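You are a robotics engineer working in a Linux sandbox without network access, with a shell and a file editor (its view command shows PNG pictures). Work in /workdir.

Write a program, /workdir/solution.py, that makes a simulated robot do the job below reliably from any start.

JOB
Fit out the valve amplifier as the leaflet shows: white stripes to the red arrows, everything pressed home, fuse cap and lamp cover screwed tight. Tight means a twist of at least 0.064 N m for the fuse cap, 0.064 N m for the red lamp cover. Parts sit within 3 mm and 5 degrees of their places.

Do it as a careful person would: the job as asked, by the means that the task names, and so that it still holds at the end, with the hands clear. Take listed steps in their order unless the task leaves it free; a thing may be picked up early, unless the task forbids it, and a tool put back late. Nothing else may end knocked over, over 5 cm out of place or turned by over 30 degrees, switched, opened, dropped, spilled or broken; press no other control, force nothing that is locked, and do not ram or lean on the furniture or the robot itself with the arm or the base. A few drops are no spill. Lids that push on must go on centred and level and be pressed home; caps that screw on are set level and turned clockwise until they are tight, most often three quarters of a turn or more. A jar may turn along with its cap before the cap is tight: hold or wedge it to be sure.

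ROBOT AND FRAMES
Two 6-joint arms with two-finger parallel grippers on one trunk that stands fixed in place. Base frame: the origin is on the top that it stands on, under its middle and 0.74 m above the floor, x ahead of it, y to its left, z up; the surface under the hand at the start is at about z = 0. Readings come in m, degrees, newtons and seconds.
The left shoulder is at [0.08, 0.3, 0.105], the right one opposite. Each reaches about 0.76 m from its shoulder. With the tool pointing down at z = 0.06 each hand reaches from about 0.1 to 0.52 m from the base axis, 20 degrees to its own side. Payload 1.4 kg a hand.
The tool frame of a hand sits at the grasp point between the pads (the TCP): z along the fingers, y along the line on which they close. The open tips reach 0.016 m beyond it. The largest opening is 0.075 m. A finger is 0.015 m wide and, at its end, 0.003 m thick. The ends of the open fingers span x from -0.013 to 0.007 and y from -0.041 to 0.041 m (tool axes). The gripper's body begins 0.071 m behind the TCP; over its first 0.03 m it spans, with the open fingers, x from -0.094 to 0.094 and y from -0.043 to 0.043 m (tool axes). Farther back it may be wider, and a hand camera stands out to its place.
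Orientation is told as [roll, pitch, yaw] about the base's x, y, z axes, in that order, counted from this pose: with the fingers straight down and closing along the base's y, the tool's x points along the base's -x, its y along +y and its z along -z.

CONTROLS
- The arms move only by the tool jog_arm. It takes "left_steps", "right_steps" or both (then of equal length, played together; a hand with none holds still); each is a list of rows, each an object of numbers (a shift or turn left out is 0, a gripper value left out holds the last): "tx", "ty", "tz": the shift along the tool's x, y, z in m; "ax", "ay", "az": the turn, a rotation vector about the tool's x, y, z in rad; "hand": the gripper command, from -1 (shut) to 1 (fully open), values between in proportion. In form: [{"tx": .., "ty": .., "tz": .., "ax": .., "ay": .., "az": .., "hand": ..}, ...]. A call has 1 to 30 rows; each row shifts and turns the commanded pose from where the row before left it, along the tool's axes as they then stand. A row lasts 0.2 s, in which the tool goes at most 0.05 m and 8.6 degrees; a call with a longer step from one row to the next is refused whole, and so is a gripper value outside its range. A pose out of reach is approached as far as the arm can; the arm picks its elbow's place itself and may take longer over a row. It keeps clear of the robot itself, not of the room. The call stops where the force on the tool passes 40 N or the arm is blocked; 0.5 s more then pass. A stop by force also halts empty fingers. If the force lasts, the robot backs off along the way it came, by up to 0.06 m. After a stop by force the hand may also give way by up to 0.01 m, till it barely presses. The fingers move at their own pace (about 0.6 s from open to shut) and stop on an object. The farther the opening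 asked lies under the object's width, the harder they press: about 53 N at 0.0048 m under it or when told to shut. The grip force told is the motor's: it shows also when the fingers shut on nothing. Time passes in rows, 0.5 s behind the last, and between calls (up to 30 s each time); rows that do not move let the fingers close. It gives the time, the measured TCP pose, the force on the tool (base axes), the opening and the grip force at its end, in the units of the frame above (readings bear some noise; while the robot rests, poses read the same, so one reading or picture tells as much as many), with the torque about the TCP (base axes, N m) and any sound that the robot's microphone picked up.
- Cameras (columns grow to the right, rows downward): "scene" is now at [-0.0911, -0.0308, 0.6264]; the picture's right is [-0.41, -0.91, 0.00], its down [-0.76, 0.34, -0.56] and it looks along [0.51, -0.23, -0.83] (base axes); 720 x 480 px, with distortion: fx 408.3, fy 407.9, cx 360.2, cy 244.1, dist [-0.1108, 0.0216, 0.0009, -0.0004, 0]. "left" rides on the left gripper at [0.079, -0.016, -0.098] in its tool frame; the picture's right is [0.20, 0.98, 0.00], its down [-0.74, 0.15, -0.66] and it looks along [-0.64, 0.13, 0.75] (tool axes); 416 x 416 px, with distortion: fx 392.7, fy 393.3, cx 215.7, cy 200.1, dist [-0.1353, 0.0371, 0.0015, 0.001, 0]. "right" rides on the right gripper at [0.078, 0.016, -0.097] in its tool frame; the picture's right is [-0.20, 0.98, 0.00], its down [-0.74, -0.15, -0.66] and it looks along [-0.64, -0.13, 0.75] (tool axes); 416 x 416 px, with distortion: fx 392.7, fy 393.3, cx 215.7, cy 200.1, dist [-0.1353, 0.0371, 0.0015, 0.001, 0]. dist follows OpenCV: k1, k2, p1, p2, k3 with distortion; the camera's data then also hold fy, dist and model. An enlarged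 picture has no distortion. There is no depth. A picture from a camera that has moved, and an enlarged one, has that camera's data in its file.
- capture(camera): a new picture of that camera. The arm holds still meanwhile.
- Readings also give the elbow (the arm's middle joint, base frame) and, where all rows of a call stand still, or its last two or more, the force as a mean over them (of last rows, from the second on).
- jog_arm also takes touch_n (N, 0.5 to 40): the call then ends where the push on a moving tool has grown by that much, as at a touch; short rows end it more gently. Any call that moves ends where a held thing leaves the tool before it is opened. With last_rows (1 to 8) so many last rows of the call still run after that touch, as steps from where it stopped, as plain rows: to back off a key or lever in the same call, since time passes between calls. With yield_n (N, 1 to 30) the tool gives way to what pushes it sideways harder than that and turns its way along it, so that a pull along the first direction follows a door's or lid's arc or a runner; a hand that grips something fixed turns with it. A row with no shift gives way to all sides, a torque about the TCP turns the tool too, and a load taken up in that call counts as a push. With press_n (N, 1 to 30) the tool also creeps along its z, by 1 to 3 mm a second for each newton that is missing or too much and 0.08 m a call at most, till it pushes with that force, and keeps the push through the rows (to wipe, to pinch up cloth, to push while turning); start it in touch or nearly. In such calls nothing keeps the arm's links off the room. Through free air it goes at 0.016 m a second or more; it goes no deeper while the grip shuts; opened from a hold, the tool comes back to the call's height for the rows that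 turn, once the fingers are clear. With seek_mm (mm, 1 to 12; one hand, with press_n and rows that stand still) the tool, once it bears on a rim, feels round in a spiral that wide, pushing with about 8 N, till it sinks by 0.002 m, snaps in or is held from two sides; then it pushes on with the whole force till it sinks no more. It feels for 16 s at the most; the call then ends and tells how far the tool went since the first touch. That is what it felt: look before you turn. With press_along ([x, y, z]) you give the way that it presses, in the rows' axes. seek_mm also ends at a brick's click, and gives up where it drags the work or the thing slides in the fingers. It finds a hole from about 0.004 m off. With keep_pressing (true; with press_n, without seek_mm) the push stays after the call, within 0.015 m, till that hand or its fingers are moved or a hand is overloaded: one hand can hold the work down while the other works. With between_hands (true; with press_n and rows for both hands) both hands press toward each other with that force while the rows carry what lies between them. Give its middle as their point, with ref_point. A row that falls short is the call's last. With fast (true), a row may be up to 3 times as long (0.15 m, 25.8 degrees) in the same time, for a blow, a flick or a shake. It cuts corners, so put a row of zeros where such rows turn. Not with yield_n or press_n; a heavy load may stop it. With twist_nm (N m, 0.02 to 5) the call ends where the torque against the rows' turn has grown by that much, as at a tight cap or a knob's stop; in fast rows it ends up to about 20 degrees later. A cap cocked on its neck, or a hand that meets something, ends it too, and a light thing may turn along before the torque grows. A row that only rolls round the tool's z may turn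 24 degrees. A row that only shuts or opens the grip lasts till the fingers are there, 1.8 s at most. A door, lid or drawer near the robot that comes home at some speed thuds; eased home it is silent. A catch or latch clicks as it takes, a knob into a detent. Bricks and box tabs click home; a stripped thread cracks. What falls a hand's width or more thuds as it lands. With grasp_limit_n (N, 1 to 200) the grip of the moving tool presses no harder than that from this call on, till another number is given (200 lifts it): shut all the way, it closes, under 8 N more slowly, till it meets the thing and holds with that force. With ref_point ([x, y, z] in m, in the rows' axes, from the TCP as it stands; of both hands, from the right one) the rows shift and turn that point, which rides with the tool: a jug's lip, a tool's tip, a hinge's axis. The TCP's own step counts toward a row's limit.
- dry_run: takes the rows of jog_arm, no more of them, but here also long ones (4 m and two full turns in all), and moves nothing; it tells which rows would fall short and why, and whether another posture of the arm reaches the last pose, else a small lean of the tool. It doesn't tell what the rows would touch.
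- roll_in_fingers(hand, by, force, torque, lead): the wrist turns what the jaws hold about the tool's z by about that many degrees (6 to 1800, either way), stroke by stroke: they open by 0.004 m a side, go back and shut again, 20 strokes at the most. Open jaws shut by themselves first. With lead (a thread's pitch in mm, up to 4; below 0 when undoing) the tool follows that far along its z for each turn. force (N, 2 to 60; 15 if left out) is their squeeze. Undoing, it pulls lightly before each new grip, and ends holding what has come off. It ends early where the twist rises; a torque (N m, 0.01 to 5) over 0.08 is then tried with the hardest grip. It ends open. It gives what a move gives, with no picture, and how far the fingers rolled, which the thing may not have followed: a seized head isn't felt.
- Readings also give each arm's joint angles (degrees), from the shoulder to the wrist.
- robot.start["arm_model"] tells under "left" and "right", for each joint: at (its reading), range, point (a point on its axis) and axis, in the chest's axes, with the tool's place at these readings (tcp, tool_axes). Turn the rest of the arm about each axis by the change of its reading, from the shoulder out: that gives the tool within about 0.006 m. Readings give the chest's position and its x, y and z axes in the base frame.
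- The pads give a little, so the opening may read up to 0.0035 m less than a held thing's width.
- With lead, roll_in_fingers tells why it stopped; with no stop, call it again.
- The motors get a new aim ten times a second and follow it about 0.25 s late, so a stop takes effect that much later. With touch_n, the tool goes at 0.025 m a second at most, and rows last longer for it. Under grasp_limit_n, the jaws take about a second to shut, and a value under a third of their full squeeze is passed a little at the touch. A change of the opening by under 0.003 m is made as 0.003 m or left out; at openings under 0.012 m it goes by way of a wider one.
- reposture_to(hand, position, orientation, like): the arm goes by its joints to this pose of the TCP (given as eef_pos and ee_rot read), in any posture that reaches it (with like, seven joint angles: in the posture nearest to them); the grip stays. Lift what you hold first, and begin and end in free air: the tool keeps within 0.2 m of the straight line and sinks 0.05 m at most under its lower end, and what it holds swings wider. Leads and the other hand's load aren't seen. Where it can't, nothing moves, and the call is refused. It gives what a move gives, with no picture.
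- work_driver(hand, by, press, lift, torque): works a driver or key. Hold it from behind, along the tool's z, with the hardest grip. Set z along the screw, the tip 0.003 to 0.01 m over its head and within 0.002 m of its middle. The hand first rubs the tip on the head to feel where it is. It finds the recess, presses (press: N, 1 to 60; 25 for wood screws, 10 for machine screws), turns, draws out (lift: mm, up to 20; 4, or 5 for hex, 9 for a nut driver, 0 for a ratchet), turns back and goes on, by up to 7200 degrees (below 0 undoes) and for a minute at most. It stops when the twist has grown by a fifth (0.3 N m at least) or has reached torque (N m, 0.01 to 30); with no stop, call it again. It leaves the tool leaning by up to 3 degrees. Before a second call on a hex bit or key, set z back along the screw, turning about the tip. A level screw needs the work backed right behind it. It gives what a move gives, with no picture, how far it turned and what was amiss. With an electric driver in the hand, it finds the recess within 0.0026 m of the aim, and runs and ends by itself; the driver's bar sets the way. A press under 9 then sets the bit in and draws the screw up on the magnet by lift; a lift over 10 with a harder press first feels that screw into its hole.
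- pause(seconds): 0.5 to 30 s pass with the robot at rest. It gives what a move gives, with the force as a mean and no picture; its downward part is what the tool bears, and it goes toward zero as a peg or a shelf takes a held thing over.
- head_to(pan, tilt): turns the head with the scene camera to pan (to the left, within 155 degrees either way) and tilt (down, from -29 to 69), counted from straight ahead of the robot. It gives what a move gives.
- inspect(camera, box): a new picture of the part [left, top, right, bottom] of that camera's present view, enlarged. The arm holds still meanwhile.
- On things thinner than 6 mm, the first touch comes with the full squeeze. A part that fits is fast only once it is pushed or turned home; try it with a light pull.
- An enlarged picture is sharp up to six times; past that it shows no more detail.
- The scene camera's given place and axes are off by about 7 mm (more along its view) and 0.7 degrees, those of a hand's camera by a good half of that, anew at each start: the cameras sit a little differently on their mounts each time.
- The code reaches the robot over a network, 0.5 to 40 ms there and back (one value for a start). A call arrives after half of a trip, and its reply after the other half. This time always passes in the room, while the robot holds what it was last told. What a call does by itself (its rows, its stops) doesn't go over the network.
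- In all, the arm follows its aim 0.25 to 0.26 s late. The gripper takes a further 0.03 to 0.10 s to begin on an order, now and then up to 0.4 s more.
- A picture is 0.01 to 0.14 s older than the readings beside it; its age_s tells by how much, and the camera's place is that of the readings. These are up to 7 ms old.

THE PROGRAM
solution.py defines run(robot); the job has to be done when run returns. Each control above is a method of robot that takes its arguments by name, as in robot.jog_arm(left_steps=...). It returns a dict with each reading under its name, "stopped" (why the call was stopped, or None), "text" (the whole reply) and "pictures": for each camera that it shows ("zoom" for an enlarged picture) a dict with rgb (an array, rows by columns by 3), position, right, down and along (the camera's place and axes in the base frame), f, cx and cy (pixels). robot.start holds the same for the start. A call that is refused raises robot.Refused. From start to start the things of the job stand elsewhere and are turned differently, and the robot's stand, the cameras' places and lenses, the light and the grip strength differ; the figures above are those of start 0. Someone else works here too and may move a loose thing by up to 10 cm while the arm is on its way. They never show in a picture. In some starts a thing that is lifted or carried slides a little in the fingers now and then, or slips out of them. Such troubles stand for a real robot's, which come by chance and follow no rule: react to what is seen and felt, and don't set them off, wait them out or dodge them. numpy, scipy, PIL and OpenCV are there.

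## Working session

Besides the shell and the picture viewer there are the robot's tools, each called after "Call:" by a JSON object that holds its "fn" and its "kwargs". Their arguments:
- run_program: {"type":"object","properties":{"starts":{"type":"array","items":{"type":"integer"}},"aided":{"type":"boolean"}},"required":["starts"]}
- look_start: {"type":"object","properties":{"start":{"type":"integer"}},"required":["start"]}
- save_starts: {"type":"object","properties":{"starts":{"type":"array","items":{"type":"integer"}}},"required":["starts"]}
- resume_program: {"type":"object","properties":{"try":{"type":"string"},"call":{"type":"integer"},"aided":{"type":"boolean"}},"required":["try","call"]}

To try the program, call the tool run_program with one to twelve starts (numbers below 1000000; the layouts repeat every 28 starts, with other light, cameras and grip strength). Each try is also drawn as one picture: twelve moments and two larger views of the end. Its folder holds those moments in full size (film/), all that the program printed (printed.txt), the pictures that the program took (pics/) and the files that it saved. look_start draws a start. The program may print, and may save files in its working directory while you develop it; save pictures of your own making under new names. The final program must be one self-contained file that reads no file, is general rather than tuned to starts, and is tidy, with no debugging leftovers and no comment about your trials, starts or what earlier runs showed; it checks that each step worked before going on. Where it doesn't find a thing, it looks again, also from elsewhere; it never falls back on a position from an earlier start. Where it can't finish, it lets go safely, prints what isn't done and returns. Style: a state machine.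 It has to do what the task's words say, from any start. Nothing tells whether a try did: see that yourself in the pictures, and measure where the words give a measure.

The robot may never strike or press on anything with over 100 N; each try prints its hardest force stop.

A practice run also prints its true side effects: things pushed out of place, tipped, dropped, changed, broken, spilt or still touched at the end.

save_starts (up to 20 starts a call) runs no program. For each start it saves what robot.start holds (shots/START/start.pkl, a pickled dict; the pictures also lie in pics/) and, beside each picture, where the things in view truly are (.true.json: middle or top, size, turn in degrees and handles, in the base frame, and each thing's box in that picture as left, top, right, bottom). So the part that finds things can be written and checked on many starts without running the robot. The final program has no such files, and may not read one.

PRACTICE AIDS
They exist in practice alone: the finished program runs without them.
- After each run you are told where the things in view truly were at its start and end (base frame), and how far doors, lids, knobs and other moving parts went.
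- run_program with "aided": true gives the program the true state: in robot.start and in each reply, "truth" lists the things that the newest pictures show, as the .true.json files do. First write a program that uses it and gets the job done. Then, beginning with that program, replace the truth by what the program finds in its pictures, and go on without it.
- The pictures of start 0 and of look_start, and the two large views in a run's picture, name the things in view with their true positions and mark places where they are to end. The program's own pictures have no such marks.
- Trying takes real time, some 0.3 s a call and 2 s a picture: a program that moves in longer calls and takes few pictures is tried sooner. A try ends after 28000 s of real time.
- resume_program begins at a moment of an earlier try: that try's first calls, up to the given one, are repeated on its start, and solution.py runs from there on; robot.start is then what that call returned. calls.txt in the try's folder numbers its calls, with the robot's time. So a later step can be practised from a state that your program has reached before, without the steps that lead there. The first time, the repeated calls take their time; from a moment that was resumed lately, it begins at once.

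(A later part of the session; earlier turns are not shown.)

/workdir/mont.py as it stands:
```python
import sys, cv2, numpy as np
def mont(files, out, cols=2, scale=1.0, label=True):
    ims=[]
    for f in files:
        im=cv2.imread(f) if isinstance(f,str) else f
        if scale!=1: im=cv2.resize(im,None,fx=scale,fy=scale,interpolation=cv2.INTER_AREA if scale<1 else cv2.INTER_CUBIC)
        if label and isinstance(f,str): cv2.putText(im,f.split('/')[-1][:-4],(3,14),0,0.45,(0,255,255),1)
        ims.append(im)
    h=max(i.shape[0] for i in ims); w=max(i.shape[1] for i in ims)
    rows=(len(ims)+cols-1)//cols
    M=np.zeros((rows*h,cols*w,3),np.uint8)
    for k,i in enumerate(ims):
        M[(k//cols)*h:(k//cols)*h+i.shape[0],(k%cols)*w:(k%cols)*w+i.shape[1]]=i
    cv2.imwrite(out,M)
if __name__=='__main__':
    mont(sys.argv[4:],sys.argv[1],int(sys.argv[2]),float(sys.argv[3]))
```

View /tmp/ends0.png

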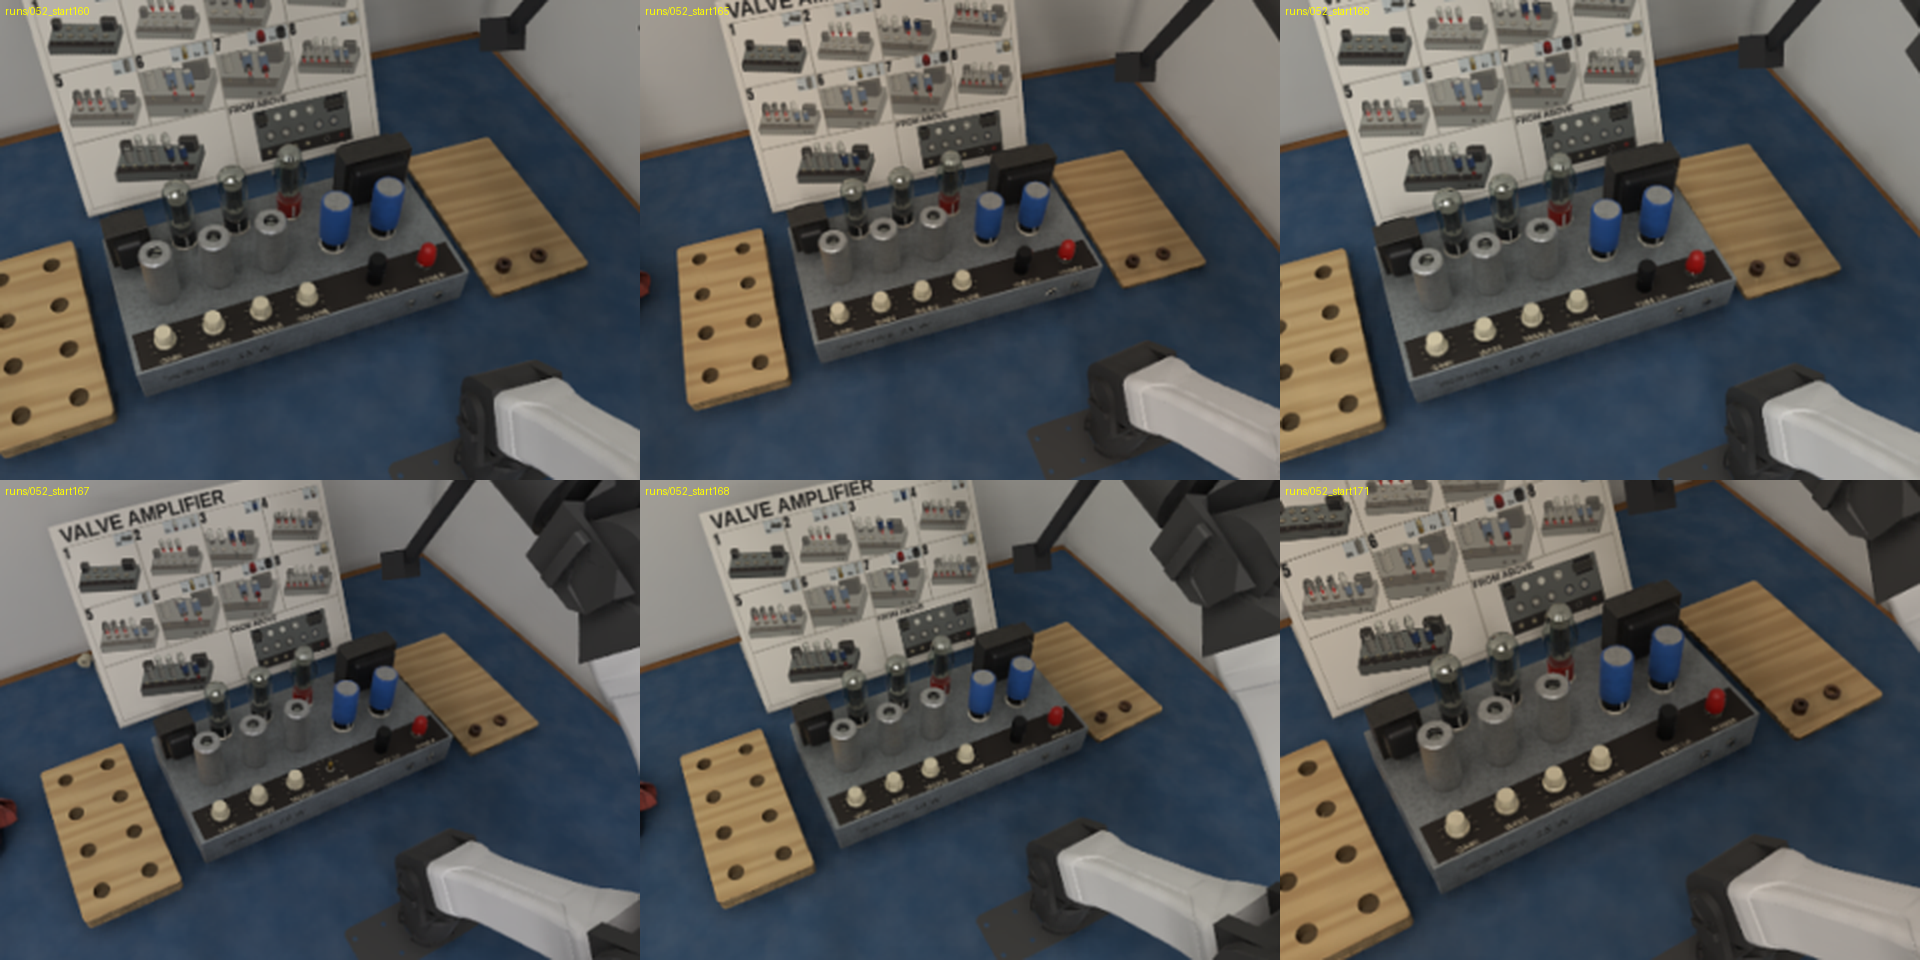

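View /tmp/ends1.png

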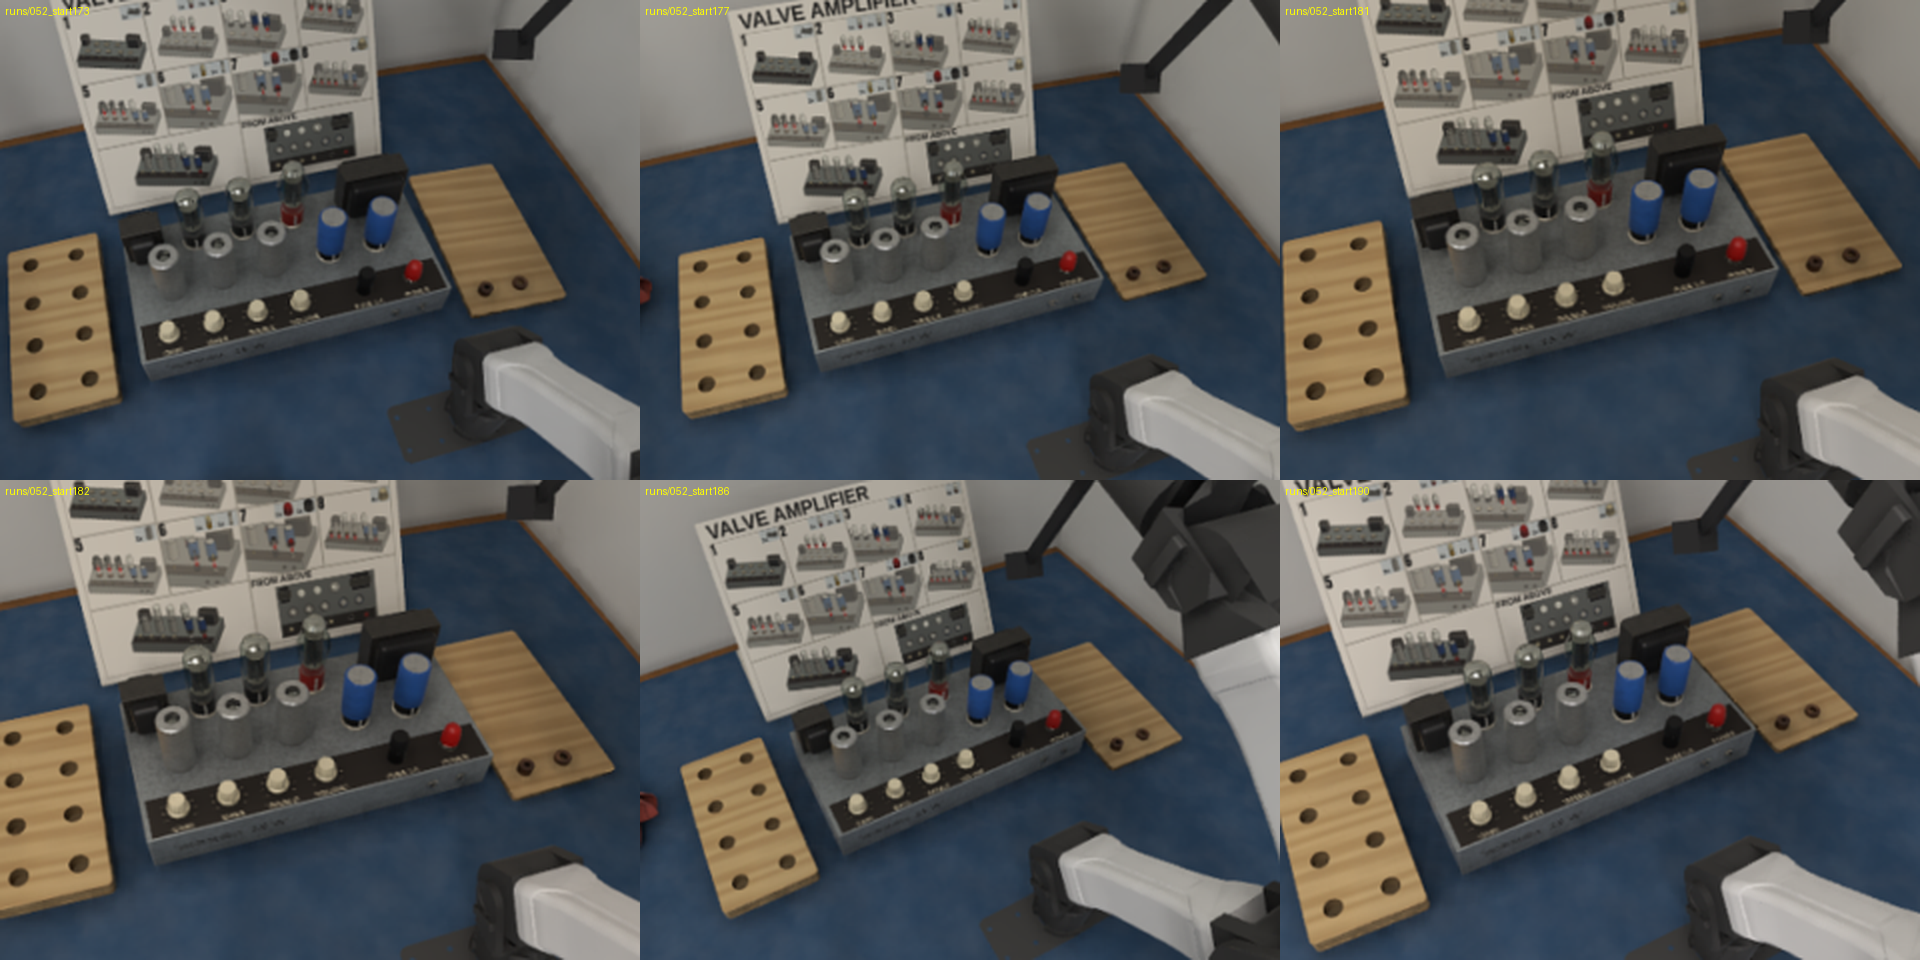

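```bash
cd /workdir && cat runs/052_start167/printed.txt; sed -n '1440,1650p' runs/052_start167/calls.txt | awk '{printf "%s:%s:%s ", $1,$2,$4} END{print ""}'; ls runs/052_start167/pics | grep png | tail -130 | tr '\n' ' '
```

```text
carry: the right arm has stopped: stopped in row 23 (right hand): the held thing left the tool; the commanded pose is now the measured one
grasp: the fingers did not close on the cream knob
Not done: step 8, a cream knob.
1440:1810.3:capture 1441:1813.9:jog_arm 1442:1814.6:reposture_to 1443:1814.7:capture 1444:1814.7:inspect 1445:1815.6:jog_arm 1446:1816.5:jog_arm 1447:1817.4:jog_arm 1448:1818.7:jog_arm 1449:1820.0:jog_arm 1450:1820.9:jog_arm 1451:1822.0:jog_arm 1452:1822.0:capture 1453:1822.1:inspect 1454:1826.4:jog_arm 1455:1827.1:reposture_to 1456:1827.1:capture 1457:1827.2:inspect 1458:1828.3:jog_arm 1459:1829.6:jog_arm 1460:1830.9:jog_arm 1461:1832.0:jog_arm 1462:1834.5:jog_arm 1463:1835.8:jog_arm 1464:1836.5:jog_arm 1465:1837.7:jog_arm 1466:1838.4:reposture_to 1467:1839.1:jog_arm 1468:1839.8:reposture_to 1469:1840.5:jog_arm 1470:1841.3:reposture_to 1471:1842.2:jog_arm 1472:1843.1:jog_arm 1473:1844.2:jog_arm 1474:1844.2:capture 1475:1844.3:inspect 1476:1846.7:jog_arm 1477:1847.4:reposture_to 1478:1847.4:capture 1479:1847.5:inspect 1480:1848.6:jog_arm 1481:1849.9:jog_arm 1482:1851.0:jog_arm 1483:1852.3:jog_arm 1484:1853.6:jog_arm 1485:1854.6:jog_arm 1486:1855.3:jog_arm 1487:1856.4:jog_arm 1488:1856.4:capture 1489:1856.5:inspect 1490:1860.5:jog_arm 1491:1861.2:reposture_to 1492:1861.3:capture 1493:1866.9:jog_arm 1494:1867.6:reposture_to 1495:1867.6:capture 1496:1867.7:inspect 1497:1868.5:jog_arm 1498:1869.4:jog_arm 1499:1870.4:jog_arm 1500:1871.7:jog_arm 1501:1873.0:jog_arm 1502:1874.3:jog_arm 1503:1875.2:jog_arm 1504:1876.3:jog_arm 1505:1876.3:capture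 1506:1876.4:inspect 1507:1885.0:jog_arm 1508:1885.7:reposture_to 1509:1886.6:jog_arm 1510:1887.7:jog_arm 1511:1889.8:jog_arm 1512:1890.5:reposture_to 1513:1890.5:capture 1514:1892.3:jog_arm 1515:1893.0:reposture_to 1516:1893.1:capture 1517:1895.1:jog_arm 1518:1895.8:reposture_to 1519:1895.8:capture 1520:1897.9:jog_arm 1521:1898.6:reposture_to 1522:1898.6:capture 1523:1903.3:jog_arm 1524:1904.0:reposture_to 1525:1904.0:capture 1526:1914.4:jog_arm 1527:1915.5:head_to 1528:1915.5:capture 1529:1915.5:inspect 1530:1916.9:head_to 1531:1916.9:capture 1532:1916.9:inspect 1533:1916.9:inspect 1534:1917.0:inspect 1535:1918.2:head_to 1536:1918.2:capture 1537:1918.2:inspect 1538:1918.3:inspect 1539:1918.4:inspect 1540:1920.3:head_to 1541:1920.3:capture 1542:1920.3:inspect 1543:1920.4:inspect 1544:1920.4:inspect 1545:1921.9:head_to 1546:1921.9:capture 1547:1921.9:inspect 1548:1922.0:inspect 1549:1922.0:inspect 1550:1923.3:head_to 1551:1923.3:capture 1552:1923.4:inspect 1553:1923.4:inspect 1554:1923.5:inspect 1555:1929.0:jog_arm 1556:1929.7:reposture_to 1557:1929.7:capture 1558:1931.4:jog_arm 1559:1932.1:reposture_to 1560:1932.1:capture 1561:1933.6:jog_arm 1562:1934.4:reposture_to 1563:1934.4:capture 1564:1936.8:jog_arm 1565:1937.6:reposture_to 1566:1937.6:capture 1567:1940.0:jog_arm 1568:1940.7:reposture_to 1569:1940.7:capture 1570:1942.4:jog_arm 1571:1943.2:reposture_to 1572:1943.2:capture 1573:1944.8:jog_arm 1574:1945.5:reposture_to 1575:1945.5:capture 1576:1948.4:jog_arm 1577:1949.2:reposture_to 1578:1949.2:capture 1579:1951.8:jog_arm 1580:1955.2:jog_arm 1581:1956.0:reposture_to 1582:1956.0:capture 1583:1959.1:jog_arm 1584:1962.0:jog_arm 1585:1962.7:reposture_to 1586:1962.7:capture 1587:1965.9:jog_arm 1588:1968.4:jog_arm 1589:1969.1:reposture_to 1590:1969.1:capture 1591:1970.6:jog_arm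 1592:1971.3:reposture_to 1593:1971.3:capture 1594:1974.0:jog_arm 1595:1976.9:jog_arm 1596:1977.6:reposture_to 1597:1977.6:capture 1598:1980.9:jog_arm 1599:1983.8:jog_arm 1600:1984.6:reposture_to 1601:1984.6:capture 1602:1986.4:jog_arm 1603:1987.1:reposture_to 1604:1987.1:capture 1605:1989.7:jog_arm 1606:1992.6:jog_arm 1607:1993.3:reposture_to 1608:1993.3:capture 1609:2003.2:jog_arm 1610:2006.3:jog_arm 1611:2007.0:reposture_to 1612:2007.0:capture 1613:2007.1:inspect 1614:2010.2:jog_arm 1615:2011.1:jog_arm 1616:2012.0:jog_arm 1617:2013.4:jog_arm 1618:2014.7:jog_arm 1619:2016.0:jog_arm 1620:2017.0:jog_arm 1621:2017.8:jog_arm 1622:2019.0:jog_arm 1623:2024.2:jog_arm 1624:2026.5:jog_arm 1625:2027.2:reposture_to 1626:2027.2:capture 1627:2040.8:jog_arm 1628:2041.8:head_to 1629:2041.8:capture 1630:2041.8:inspect 1631:2043.2:head_to 1632:2043.2:capture 1633:2043.2:inspect 1634:2043.3:inspect 1635:2043.4:inspect 1636:2044.6:head_to 1637:2044.6:capture 1638:2044.6:inspect 1639:2044.7:inspect 1640:2044.8:inspect 1641:2046.7:head_to 1642:2046.7:capture 1643:2046.7:inspect 1644:2046.8:inspect 1645:2046.8:inspect 1646:2048.3:head_to 1647:2048.3:capture 1648:2048.4:inspect 1649:2048.4:inspect 1650:2048.5:inspect 
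235_right.png 238_right.png 253_right.png 260_right.png 265_right.png 268_right.png 281_right.png 287_right.png 290_right.png 303_right.png 306_right.png 309_right.png 316_right.png 319_right.png 322_right.png 324_right.png 338_right.png 344_right.png 347_right.png 360_right.png 363_right.png 376_right.png 379_right.png 383_left.png 390_left.png 393_left.png 400_left.png 404_right.png 411_right.png 414_right.png 417_right.png 419_right.png 432_right.png 439_right.png 442_right.png 454_right.png 458_right.png 462_left.png 469_left.png 472_left.png 479_left.png 484_right.png 490_right.png 493_right.png 496_right.png 498_right.png 500_right.png 514_right.png 521_right.png 524_right.png 538_right.png 541_right.png 545_left.png 552_left.png 556_left.png 559_left.png 572_right.png 575_right.png 579_right.png 585_right.png 588_right.png 591_right.png 604_right.png 607_right.png 613_right.png 616_right.png 619_right.png 632_right.png 638_right.png 641_right.png 644_right.png 656_right.png 660_right.png 663_right.png 666_right.png 674_right.png 677_right.png 680_right.png 693_right.png 699_right.png 702_right.png 716_right.png 719_right.png 723_right.png 729_right.png 732_right.png 735_right.png 737_right.png 750_right.png 757_right.png 760_right.png 771_right.png 775_left.png 778_left.png 787_left.png 790_left.png 798_left.png 801_left.png 807_left.png 810_left.png 813_left.png 827_right.png 833_right.png 836_right.png 840_right.png 853_right.png 859_right.png 862_right.png 874_right.png 877_right.png 881_right.png 887_right.png 890_right.png 897_right.png 903_right.png 906_right.png 935_right.png 938_right.png 948_right.png 951_right.png 954_right.png 960_right.png 963_right.png 970_right.png 973_right.png 980_right.png 983_right.png 990_right.png 996_right.png 999_right.png 
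```

```bash
cd /workdir && cat src/90_job.py
```

```text
# ----------------------------------------------------------------------------
# The job
# ----------------------------------------------------------------------------

MOST_SETBACKS, MOST_SETBACKS_OF_SEAT, MOST_LEGS, MOST_SECONDS = 60, 24, 110, 4200
MOST_STRIPE_ERROR = 4 * DEG


class State(enum.Enum):
    """Each state is worked by the job's method of that name, which returns the next state."""

    PREPARE = "prepare"
    CHECK_CHASSIS = "check_chassis"
    SURVEY = "survey"
    SEARCH = "search"
    CHOOSE = "choose"
    MAKE_ROOM = "make_room"
    APPROACH = "approach"
    GRASP = "grasp"
    CARRY = "carry"
    SET_DOWN = "set_down"
    INSERT = "insert"
    CONFIRM = "confirm"
    LOOK_AGAIN = "look_again"
    PRESS = "press"
    SCREW = "screw"
    RECOVER = "recover"
    FINISH = "finish"
    DONE = "done"


class Job:
    def __init__(self, robot):
        self.rig, self.seats = Rig(robot), leaflet_seats()
        self.bench = self.arms = self.eyes = self.hands = None
        self.seat = self.part = self.plan = self.pick = self.taken_from = self.place = self.frame = self.goal = None
        self.may_seat = self.calibrated = False
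        self.failed_in = self.trouble = self.lost = None
        self.setbacks = self.setbacks_when_checked = self.legs = self.rack_tries = self.seat_tries = 0

    def run(self):
        state = State.PREPARE
        while state is not State.DONE:
            try:
                state = getattr(self, state.value)()
            except Trouble as trouble:
                print(f"{state.value}: {trouble}")
                self.setbacks, self.trouble = self.setbacks + 1, trouble
                if state is not State.RECOVER:
                    self.failed_in = state
                state = State.RECOVER if self.setbacks < MOST_SETBACKS else State.FINISH

    def future_solids(self, seats):
        return [solid for seat in seats if not seat.done for solid in Part(seat.kind, seat.frame(self.bench.chassis)).solids()]

    def plan_for(self, part, seat, kept_free=()):
        return Plan(self.rig.calibration, self.bench, part, [seat], self.future_solids(self.seats) + list(kept_free))

    # Getting to know the bench

    def prepare(self):
        rig = self.rig
        place = find_chassis(rig.lenses["scene"])
        for y in (0.0, -0.3, 0.3):
            place = place or find_chassis(rig.turn_head(np.array([0.35, y, 0.0])))
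        if place is None:
            print("The chassis is nowhere to be seen.")
            return State.FINISH
        rig.calibration.place_chassis(*place)
        self.bench = Bench(rig.calibration.chassis)
        self.arms = Arms(rig, self.bench)
        self.eyes = Eyes(rig, self.bench, self.arms)
        self.hands = Hands(rig, self.bench, self.arms, self.eyes)
        self.arms.park_both()
        self.eyes.calibrate()
        self.calibrated = True
        return State.SURVEY

    def check_chassis(self):
        self.setbacks_when_checked = self.setbacks
        self.arms.park_both()
        self.eyes.check_chassis()
        return State.CHOOSE

    def survey(self):
        self.check_chassis()
        self.eyes.survey()
        return State.SEARCH

    def search(self):
        """Looks for missing parts. One that was lost at its seat and shows nowhere may be cocked there, and will be felt for."""
        if any(self.bench.missing(seat.kind) for seat in self.seats if not seat.done) and self.eyes.search():
            return State.SEARCH
        lost = self.lost
        if lost and self.bench.missing(lost.kind) and not self.bench.part_in(lost.seat):
            self.bench.parts.append(lost)
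            lost.seat.redone, self.lost = True, None
        return State.CHOOSE

    # Choosing what to do next

    def choose(self):
        open_seats = [seat for seat in self.seats if not seat.done]
        due = [seat for seat in open_seats if seat.step == open_seats[0].step and seat.setbacks < MOST_SETBACKS_OF_SEAT]
        if not due or self.legs > MOST_LEGS or self.rig.reply["clock"] > MOST_SECONDS:
            return State.FINISH
        if self.setbacks >= self.setbacks_when_checked + 2:
            return State.CHECK_CHASSIS
        self.seat = min(due, key=lambda seat: (self.bench.part_in(seat) is None, seat.setbacks // 2))
        for part in self.bench.loose(SHIELD):
            if part.seat and part.seat is not self.seat and part.seat.place == self.seat.place and self.move_aside(part):
                return State.APPROACH
        self.part = self.bench.part_in(self.seat)
        if self.part and self.part.fitted:
            return State.PRESS if self.seat.snaps else State.SCREW
        for part in self.bench.loose():
            if part.sure and not part.safe and self.gets_shut_in(part) and self.move_aside(part):
                return State.APPROACH
        parts = [self.part] if self.part else [part for part in self.bench.loose(self.seat.kind) if not part.seat]
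        choices = []
        for part in parts:
            plan = self.plan_for(part, self.seat)
            pick = plan.pick(True, self.rig)
            if pick and pick.cost < HOPELESS:
                choices.append((pick.cost + part.setbacks + 5 * (not part.sure), plan, pick))
        sure = [part for part in parts if part.sure]
        if not sure and not choices or all(part.suspect for part in sure) and self.seat.setbacks >= self.seat.survey_due:
            self.seat.setbacks += 3
            self.seat.survey_due = 2 * self.seat.setbacks
            return State.SURVEY
        if choices:
            _, self.plan, self.pick = min(choices, key=lambda choice: choice[0])
            self.part, self.may_seat = self.plan.part, True
            return State.MAKE_ROOM if self.pick.cost > AWKWARD and self.part.setbacks % 4 == 3 else State.APPROACH
        self.seat.setbacks += 1
        self.part, self.may_seat = min(sure, key=lambda part: part.setbacks), False
        return State.MAKE_ROOM

    def make_room(self):
        """Where a close look shows no good hold on a part, pushes it into the open, or else takes a neighbour away."""
        part, self.goal = self.part, None
        if not part.examined:
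            self.eyes.examine(part)
            return State.CHOOSE
        pick, stroke = (None, None) if part.depth else shoving_hold(self.rig.calibration, self.bench, part)
        if pick and part.setbacks < 8:
            self.goal = pick.side, joints_for(pick.side, pick.tool)
            self.arms.travel(pick.side, joints_for(pick.side, shifted(pick.tool, pick.way)), pick.opening)
            self.hands.shove(part, pick, stroke)
            self.seat.setbacks, part.setbacks = self.seat.setbacks + 1, 0
            return State.CHOOSE
        part.setbacks += 1
        near = [(np.linalg.norm(other.middle - part.middle), other) for other in self.bench.loose()]
        for distance, other in sorted(near, key=lambda entry: entry[0]):
            if 0 < distance < 0.12 and self.move_aside(other, [cylinder(pose(), 0.11, 0, 0.03, part.middle[:2])]):
                return State.APPROACH
        return State.CHOOSE

    def gets_shut_in(self, part):
        """Whether the parts that are fitted before this one would leave no good hold on it; it is asked only once."""
        own = [seat for seat in self.seats if seat.kind is part.kind and not seat.done]
        part.safe = True
        if not own:
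            return False
        before = self.future_solids([seat for seat in self.seats if seat.step <= own[0].step and own != [seat]])
        if gaps(before, part.middle[None] + 0.05 * UP, 0.09, floor=False) > 0.05:
            return False
        ways = Reaches(self.rig.calibration, self.bench.obstacles([part]) + before, part, [rest_of(part)[0]], grasps_of(part.kind), 0.3)
        return ways.cost.min(initial=np.inf) > 1.1

    def move_aside(self, part, kept_free=()):
        """Plans to bring a part to a good rest before its turn; returns whether that can be done."""
        own = [seat for seat in self.seats if seat.kind is part.kind]
        self.plan = self.plan_for(part, min(own, key=lambda seat: seat.done), kept_free)
        self.part, self.may_seat = part, False
        self.pick = self.plan.pick(False, self.rig)
        return self.pick is not None and self.pick.cost < HOPELESS

    # One leg of a part's way

    def approach(self):
        """Looks at the part from just short of the hold, until the best hold is the one that the hand is at, or the part stays put."""
        rig, arms, part = self.rig, self.arms, self.part
        self.legs += 1
        for looks in range(1, 8):
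            pick, before = self.pick, part.frame
            self.goal = pick.side, joints_for(pick.side, pick.tool)
            hovers = part.examined and (part.oriented or part.kind is not SHIELD)
            if not hovers:
                self.eyes.examine(part)
                part.setbacks += part.kind is SHIELD and not part.oriented
            else:
                arms.travel(pick.side, joints_for(pick.side, shifted(pick.tool, pick.way)), pick.opening)
                self.eyes.check(part)
            self.pick = self.plan.pick(self.may_seat, rig, max(looks - 1, 1))
            if hovers and self.pick and self.pick.side == pick.side:
                step = step_between(rig.tool(pick.side), shifted(self.pick.tool, self.pick.way))
                if np.linalg.norm(step[:3]) < 0.02 and np.linalg.norm(step[3:]) < 20 * DEG:
                    return State.GRASP
            height = pinched(part.kind, inverse(pick.tool) @ before)[1]
            shift = part.point(height) - apply(before, height * UP)
            if hovers and (looks > 3 or not self.pick) and np.linalg.norm(shift) < 0.004:
                self.pick, pick.tool = pick, shifted(pick.tool, shift)
                return State.GRASP
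            if not self.pick:
                raise Trouble(f"there is no hold on the {part.kind.name}")
        raise Trouble(f"no hold on the {part.kind.name} stays good")

    def grasp(self):
        """Takes the part; unless it then shows in a good hold, it will only be laid down again."""
        kind, self.taken_from, self.rack_tries, self.seat_tries = self.part.kind, self.part.frame, 0, 0
        self.hands.take(self.part, self.pick)
        self.hands.lift(self.part.depth)
        self.eyes.look_in_hand()
        if kind.length < 0.05 or kind.from_ends(pinched(kind, self.arms.grip)[1]) > 0.006:
            self.rack_tries, self.seat_tries = 2, (2 * self.part.stripe_seen if kind.stripe else 3) * self.may_seat
        return State.CARRY

    def carry(self):
        arms = self.arms
        puts = self.plan.puts(arms.side, self.pick.opening, arms.grip, self.seat_tries > 0, self.rack_tries > 0)
        for self.place, self.frame in itertools.islice(puts, 12):
            self.goal = arms.side, joints_for(arms.side, self.frame @ inverse(arms.grip))
            for tool in self.hands.lookouts(self.place, self.frame):
                if arms.can_reach(joints_for(arms.side, tool)):
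                    if isinstance(self.place, Hole):
                        self.eyes.look_at_rack(self.goal[1])
                        self.hands.make_sure_of_hold()
                    arms.travel(arms.side, joints_for(arms.side, tool))
                    return State.SET_DOWN if isinstance(self.place, Rest) else State.INSERT
        self.hands.put_back(self.pick)
        raise Trouble(f"there is no place for the {self.part.kind.name} as it was held")

    def set_down(self):
        """Puts the part down; a hold that has left it turned as it was is not tried again."""
        self.hands.put_down(self.place, self.frame)
        if np.linalg.norm(step_between(self.taken_from, self.part.frame)[3:]) < 10 * DEG:
            self.part.shunned.append((self.pick.side, joints_for(self.pick.side, self.pick.tool)))
        return State.CHOOSE

    def insert(self):
        self.hands.insert(self.seat, self.frame)
        return State.CONFIRM

    # Making a part fast in its seat

    def confirm(self):
        """Sees whether the part sits as it should. One that is still to be pressed home will also be felt for."""
        self.goal, seen = None, self.eyes.find_seated(self.part)
        return self.accept(seen) if seen or self.seat.snaps or self.seat.redone else State.LOOK_AGAIN

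    def look_again(self):
        self.eyes.view(self.part)
        seen = self.eyes.find_seated(self.part)
        if seen is None and not self.seat.redone:
            raise Mistaken(f"the {self.part.kind.name} does not show in its seat")
        return self.accept(seen)

    def accept(self, seen):
        """Leaves the part in its seat, unless it shows cocked or with its stripe off the arrow."""
        part, seat = self.part, self.seat
        if seen and seen.is_tipped and self.rig.latches() < 1 and seat.setbacks < MOST_SETBACKS_OF_SEAT / 3:
            part.frame, part.fitted = seen.frame, False
            raise Trouble(f"the {part.kind.name} sits cocked")
        if seen and seen.stripe_seen and not seat.redone:
            if abs(heading((inverse(seat.frame(self.bench.chassis)) @ seen.frame)[:3, 0])) > MOST_STRIPE_ERROR:
                part.frame, part.fitted, seat.redone = along_axis(UP, part.frame[:3, 3], seen.frame[:3, 0]), False, True
                raise Trouble(f"the stripe of the {part.kind.name} is off the arrow")
        part.fitted, seat.done = True, self.rig.latches() > 0 if seat.snaps else part.kind not in SCREWED
        if seat.done:
            self.rig.heard = ""
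        return State.CHOOSE

    def hover_at(self, pick):
        """Brings the hand to just short of a hold on the seated part; returns how far that shows from where it was expected."""
        part = self.part
        if pick is None:
            raise Trouble(f"there is no room to make the {part.kind.name} fast")
        part.shunned.append((pick.side, joints_for(pick.side, pick.tool)))
        self.arms.travel(pick.side, joints_for(pick.side, shifted(pick.tool, pick.way)), pick.opening)
        seen = self.eyes.find_seated(part)
        shift = (seen.middle - part.middle) * (1, 1, 0) if seen and not seen.is_tipped else 0 * UP
        pick.tool = shifted(pick.tool, shift)
        return shift

    def press(self):
        pick = pressing_hold(self.rig.calibration, self.bench, self.part)
        self.hover_at(pick)
        self.hands.press_on_top(self.part, pick)
        if self.rig.latches() < 1:
            self.part.fitted = False
            if self.part.kind is SHIELD and self.rig.popped():
                self.reopen_valve()
            raise Trouble(f"the {self.part.kind.name} does not snap home")
        return State.CONFIRM

    def screw(self):
        pick, arc = turning_hold(self.rig.calibration, self.bench, self.part)
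        shift = self.hover_at(pick)
        if not self.hands.screw_tight(self.part, pick, shifted(arc, shift)):
            self.part.fitted = False
            raise Trouble(f"the {self.part.kind.name} does not get tight")
        self.seat.done = True
        return State.CHOOSE

    # When something has not worked

    def recover(self):
        hands, part, failed_in = self.hands, self.part, self.failed_in
        if isinstance(self.trouble, Astray):
            self.arms.get_clear(self.arms.side)
        for side in SIDES:
            self.rig.relax(side)
        if not self.calibrated:
            return State.PREPARE if self.setbacks < 3 else State.FINISH
        if failed_in in (State.CHECK_CHASSIS, State.SURVEY, State.SEARCH, State.CHOOSE):
            return State.CHOOSE
        if self.goal:
            part.shunned.append(self.goal)
        part.setbacks += 1
        self.seat.setbacks += self.may_seat or part.seat is self.seat
        self.goal, self.failed_in = None, State.CARRY if hands.holds() else State.CHOOSE
        if hands.holds():
            return self.carry_on(failed_in)
        state = self.account_for(part, failed_in)
        if failed_in not in (State.APPROACH, State.CONFIRM, State.LOOK_AGAIN):
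            self.rig.set_fingers(self.arms.side, max(hands.opening, self.rig.width(self.arms.side)))
            hands.back_off(part)
        return state

    def account_for(self, part, failed_in):
        """Settles what has become of the part, which is not in the hand after a setback; returns the next state."""
        seat, slipped = self.seat, self.arms.held is not None
        stuck, missed = isinstance(self.trouble, Stuck), isinstance(self.trouble, Mistaken) and part.seat is seat
        if slipped:
            self.arms.follow()
            self.arms.held = None
        home = shifted(seat.frame(self.bench.chassis), -seat.drop * UP)
        at_seat = part.kind is seat.kind and np.linalg.norm((part.frame - home)[:2, 3]) < 0.01
        state = State.SEARCH
        if stuck and at_seat and failed_in is State.GRASP:
            part.fitted, seat.done = True, part.kind not in SCREWED
        elif at_seat and (slipped or stuck or missed and part.fitted):
            part.seat, part.frame, part.fitted, state = seat, home, False, State.LOOK_AGAIN
        elif (slipped and not part.in_rack or missed) and part in self.bench.parts:
            self.eyes.give_up(part)
            self.lost = part if failed_in is State.LOOK_AGAIN else self.lost
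        part.examined = part.seat is not None
        return state

    def carry_on(self, failed_in):
        """Takes the held part off the place where it has failed, to try there anew or somewhere else; or it is put back."""
        if failed_in is State.GRASP:
            mistaken = isinstance(self.trouble, Mistaken)
            if mistaken:
                self.part.handled = self.part.oriented = False
            if not (self.part.setbacks > 1 if mistaken else isinstance(self.trouble, Astray)):
                self.part.examined = False
                self.hands.put_back(self.pick)
                return State.SEARCH
        if failed_in in (State.SET_DOWN, State.INSERT):
            self.rack_tries -= failed_in is State.SET_DOWN
            self.seat_tries -= failed_in is State.INSERT
            self.hands.lift(max(self.frame[2, 3] + self.place.lift - self.hands.foot()[2], 0.002))
            if failed_in is State.INSERT and self.part.kind is SHIELD and self.rig.latches() < 0:
                self.reopen_valve()
        return State.CARRY

    def reopen_valve(self):
        """The valve that a shield has loosened has to be pressed home anew, and the shield then put on more gently."""
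        self.seat_tries, self.seat.play = 0, max(0.7 * self.seat.play, 0.0006)
        next(seat for seat in self.seats if seat.place == self.seat.place).done = False

    def finish(self):
        try:
            if self.hands and self.hands.holds():
                self.seat_tries = self.rack_tries = 0
                self.carry()
                self.set_down()
            if self.arms:
                self.arms.park_both()
        except Trouble as trouble:
            print(f"finish: {trouble}")
        for seat in self.seats:
            if not seat.done:
                print(f"Not done: step {seat.step}, a {seat.kind.name}.")
        return State.DONE


def run(robot):
    Job(robot).run()
```

```bash
cd /workdir && ls runs/052_start167/pics | grep -E '^1(49|50|51|52|6[0-2])[0-9]_.*png' | tr '\n' ' '; rm -f /tmp/a.png; P=runs/052_start167/pics; python3 mont.py /tmp/a.png 4 1 $(ls $P/1495_*.png $P/1496_*.png $P/1505_*.png $P/1506_*.png $P/1513_*.png $P/1516_*.png $P/1608_*.png $P/1612_*.png $P/1613_*.png $P/1626_*.png $P/1604_*.png $P/1601_*.png)
```

```text
1499_right.png 1500_zoom.png 1503_right.png 1506_right.png 1507_zoom.png 1515_right.png 1516_zoom.png 1519_right.png 1520_zoom.png 1600_scene.png 1601_zoom.png 1602_zoom.png 1603_zoom.png 1605_scene.png 1606_zoom.png 1607_zoom.png 1608_zoom.png 1610_scene.png 1611_zoom.png 1612_zoom.png 1613_zoom.png 1615_scene.png 1616_zoom.png 1617_zoom.png 1618_zoom.png 1621_right.png 1624_right.png 1627_right.png ls: cannot access 'runs/052_start167/pics/1495_*.png': No such file or directory
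ls: cannot access 'runs/052_start167/pics/1496_*.png': No such file or directory
ls: cannot access 'runs/052_start167/pics/1505_*.png': No such file or directory
ls: cannot access 'runs/052_start167/pics/1513_*.png': No such file or directory
ls: cannot access 'runs/052_start167/pics/1626_*.png': No such file or directory
ls: cannot access 'runs/052_start167/pics/1604_*.png': No such file or directory
```

View /tmp/a.png

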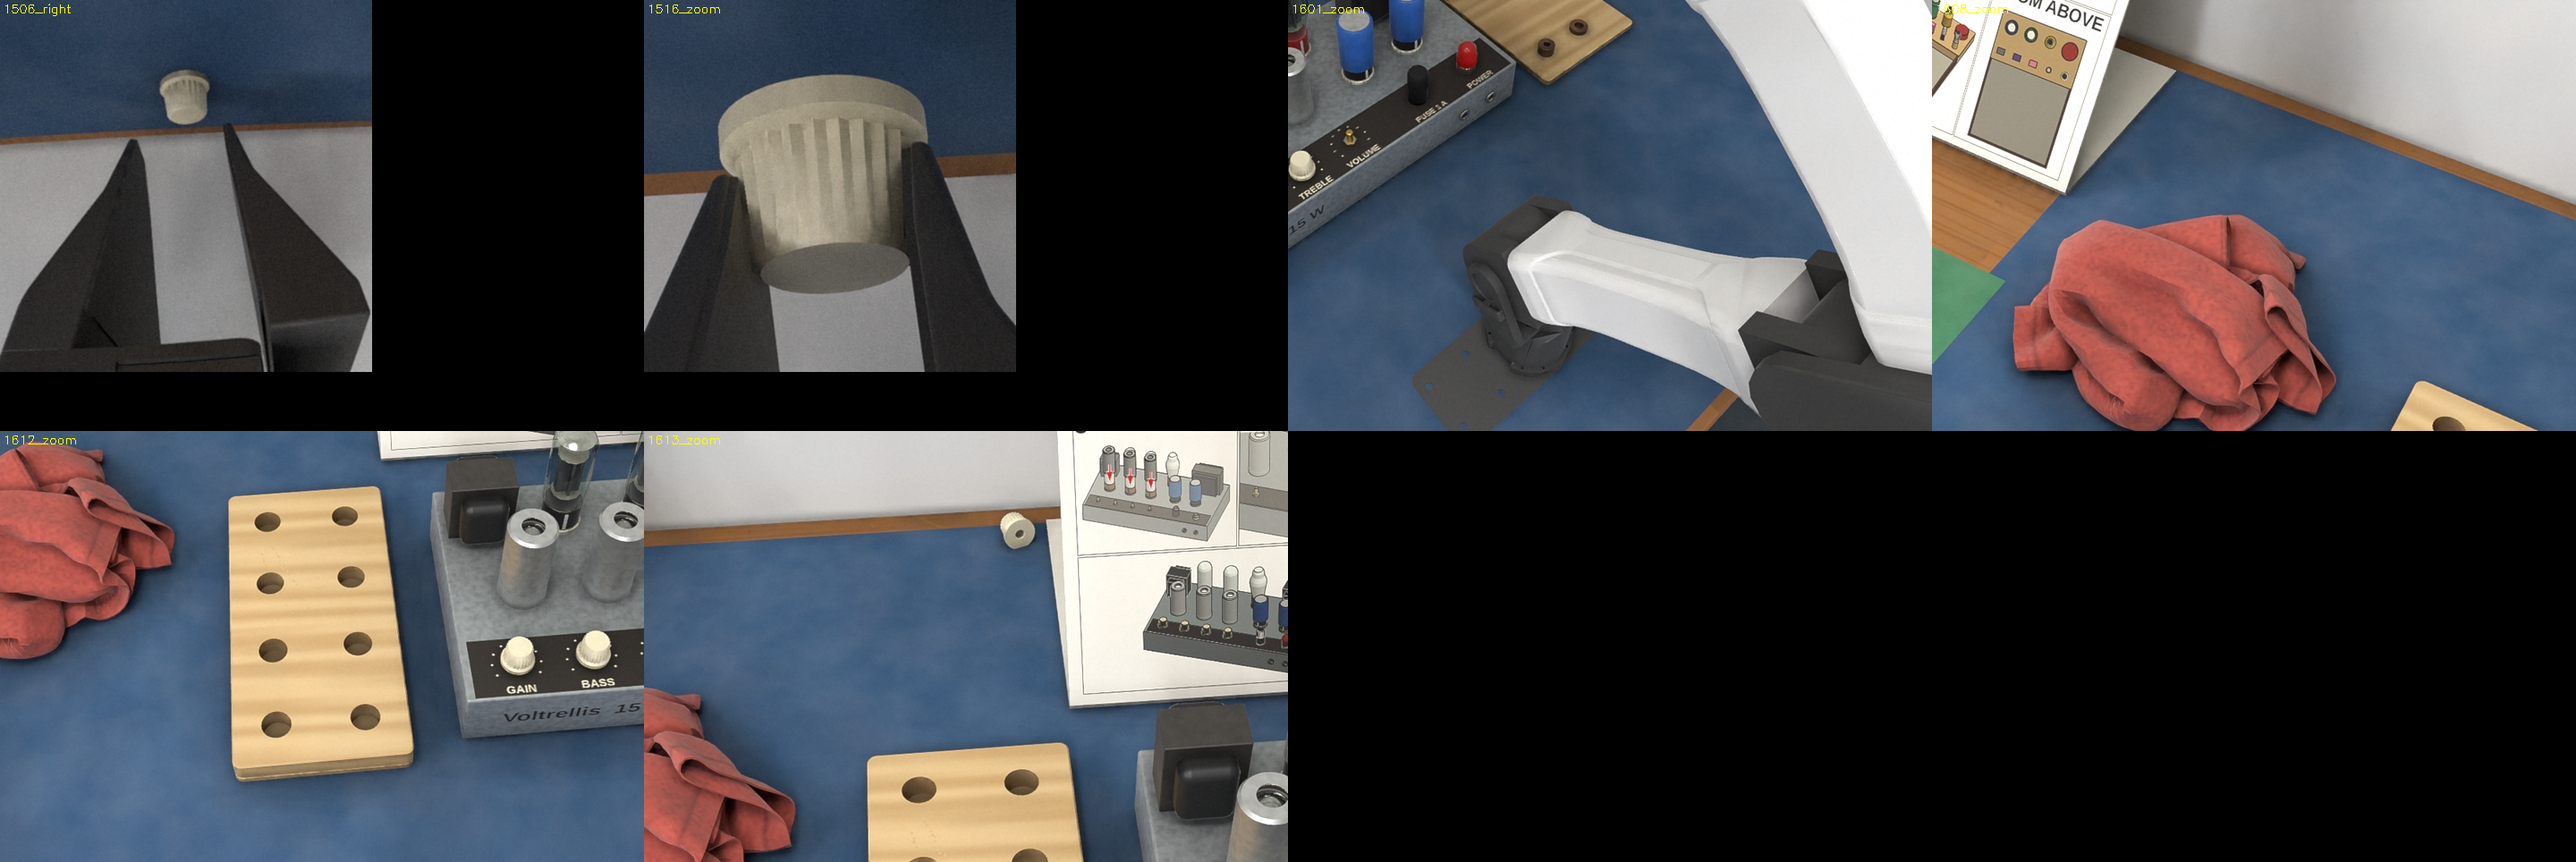

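```bash
cd /workdir && P=runs/052_start167/pics; ls $P | grep -E '^1(5[5-9]|6[3-9]|7[0-9])[0-9]_.*png' | tr '\n' ' '; rm -f /tmp/a.png; python3 mont.py /tmp/a.png 6 0.7 $(ls $P/15[6-9]?_*.png | head -18) $(ls $P/16[6-9]?_*.png $P/170?_*.png | head -18)
```

```text
1551_right.png 1552_zoom.png 1555_right.png 1558_right.png 1559_zoom.png 1568_right.png 1569_zoom.png 1576_right.png 1579_right.png 1583_right.png 1586_right.png 1589_right.png 1592_scene.png 1593_zoom.png 1595_scene.png 1596_zoom.png 1597_zoom.png 1598_zoom.png 1630_right.png 1633_right.png 1636_right.png 1639_right.png 1642_right.png 1646_left.png 1650_right.png 1654_left.png 1657_left.png 1661_right.png 1665_left.png 1668_left.png 1672_right.png 1676_left.png 1677_zoom.png 1691_right.png 1694_scene.png 1695_zoom.png 1697_scene.png 1698_zoom.png 1699_zoom.png 1700_zoom.png 1702_scene.png 1703_zoom.png 1704_zoom.png 1705_zoom.png 1707_scene.png 1708_zoom.png 1709_zoom.png 1710_zoom.png 1712_scene.png 1713_zoom.png 1714_zoom.png 1715_zoom.png 1717_scene.png 1718_zoom.png 1719_zoom.png 1720_zoom.png 1723_right.png 1726_right.png 1729_right.png 1732_right.png 1735_right.png 1738_right.png 1741_right.png 1744_right.png 1748_left.png 1752_right.png 1756_left.png 1760_right.png 1764_left.png 1767_left.png 
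```

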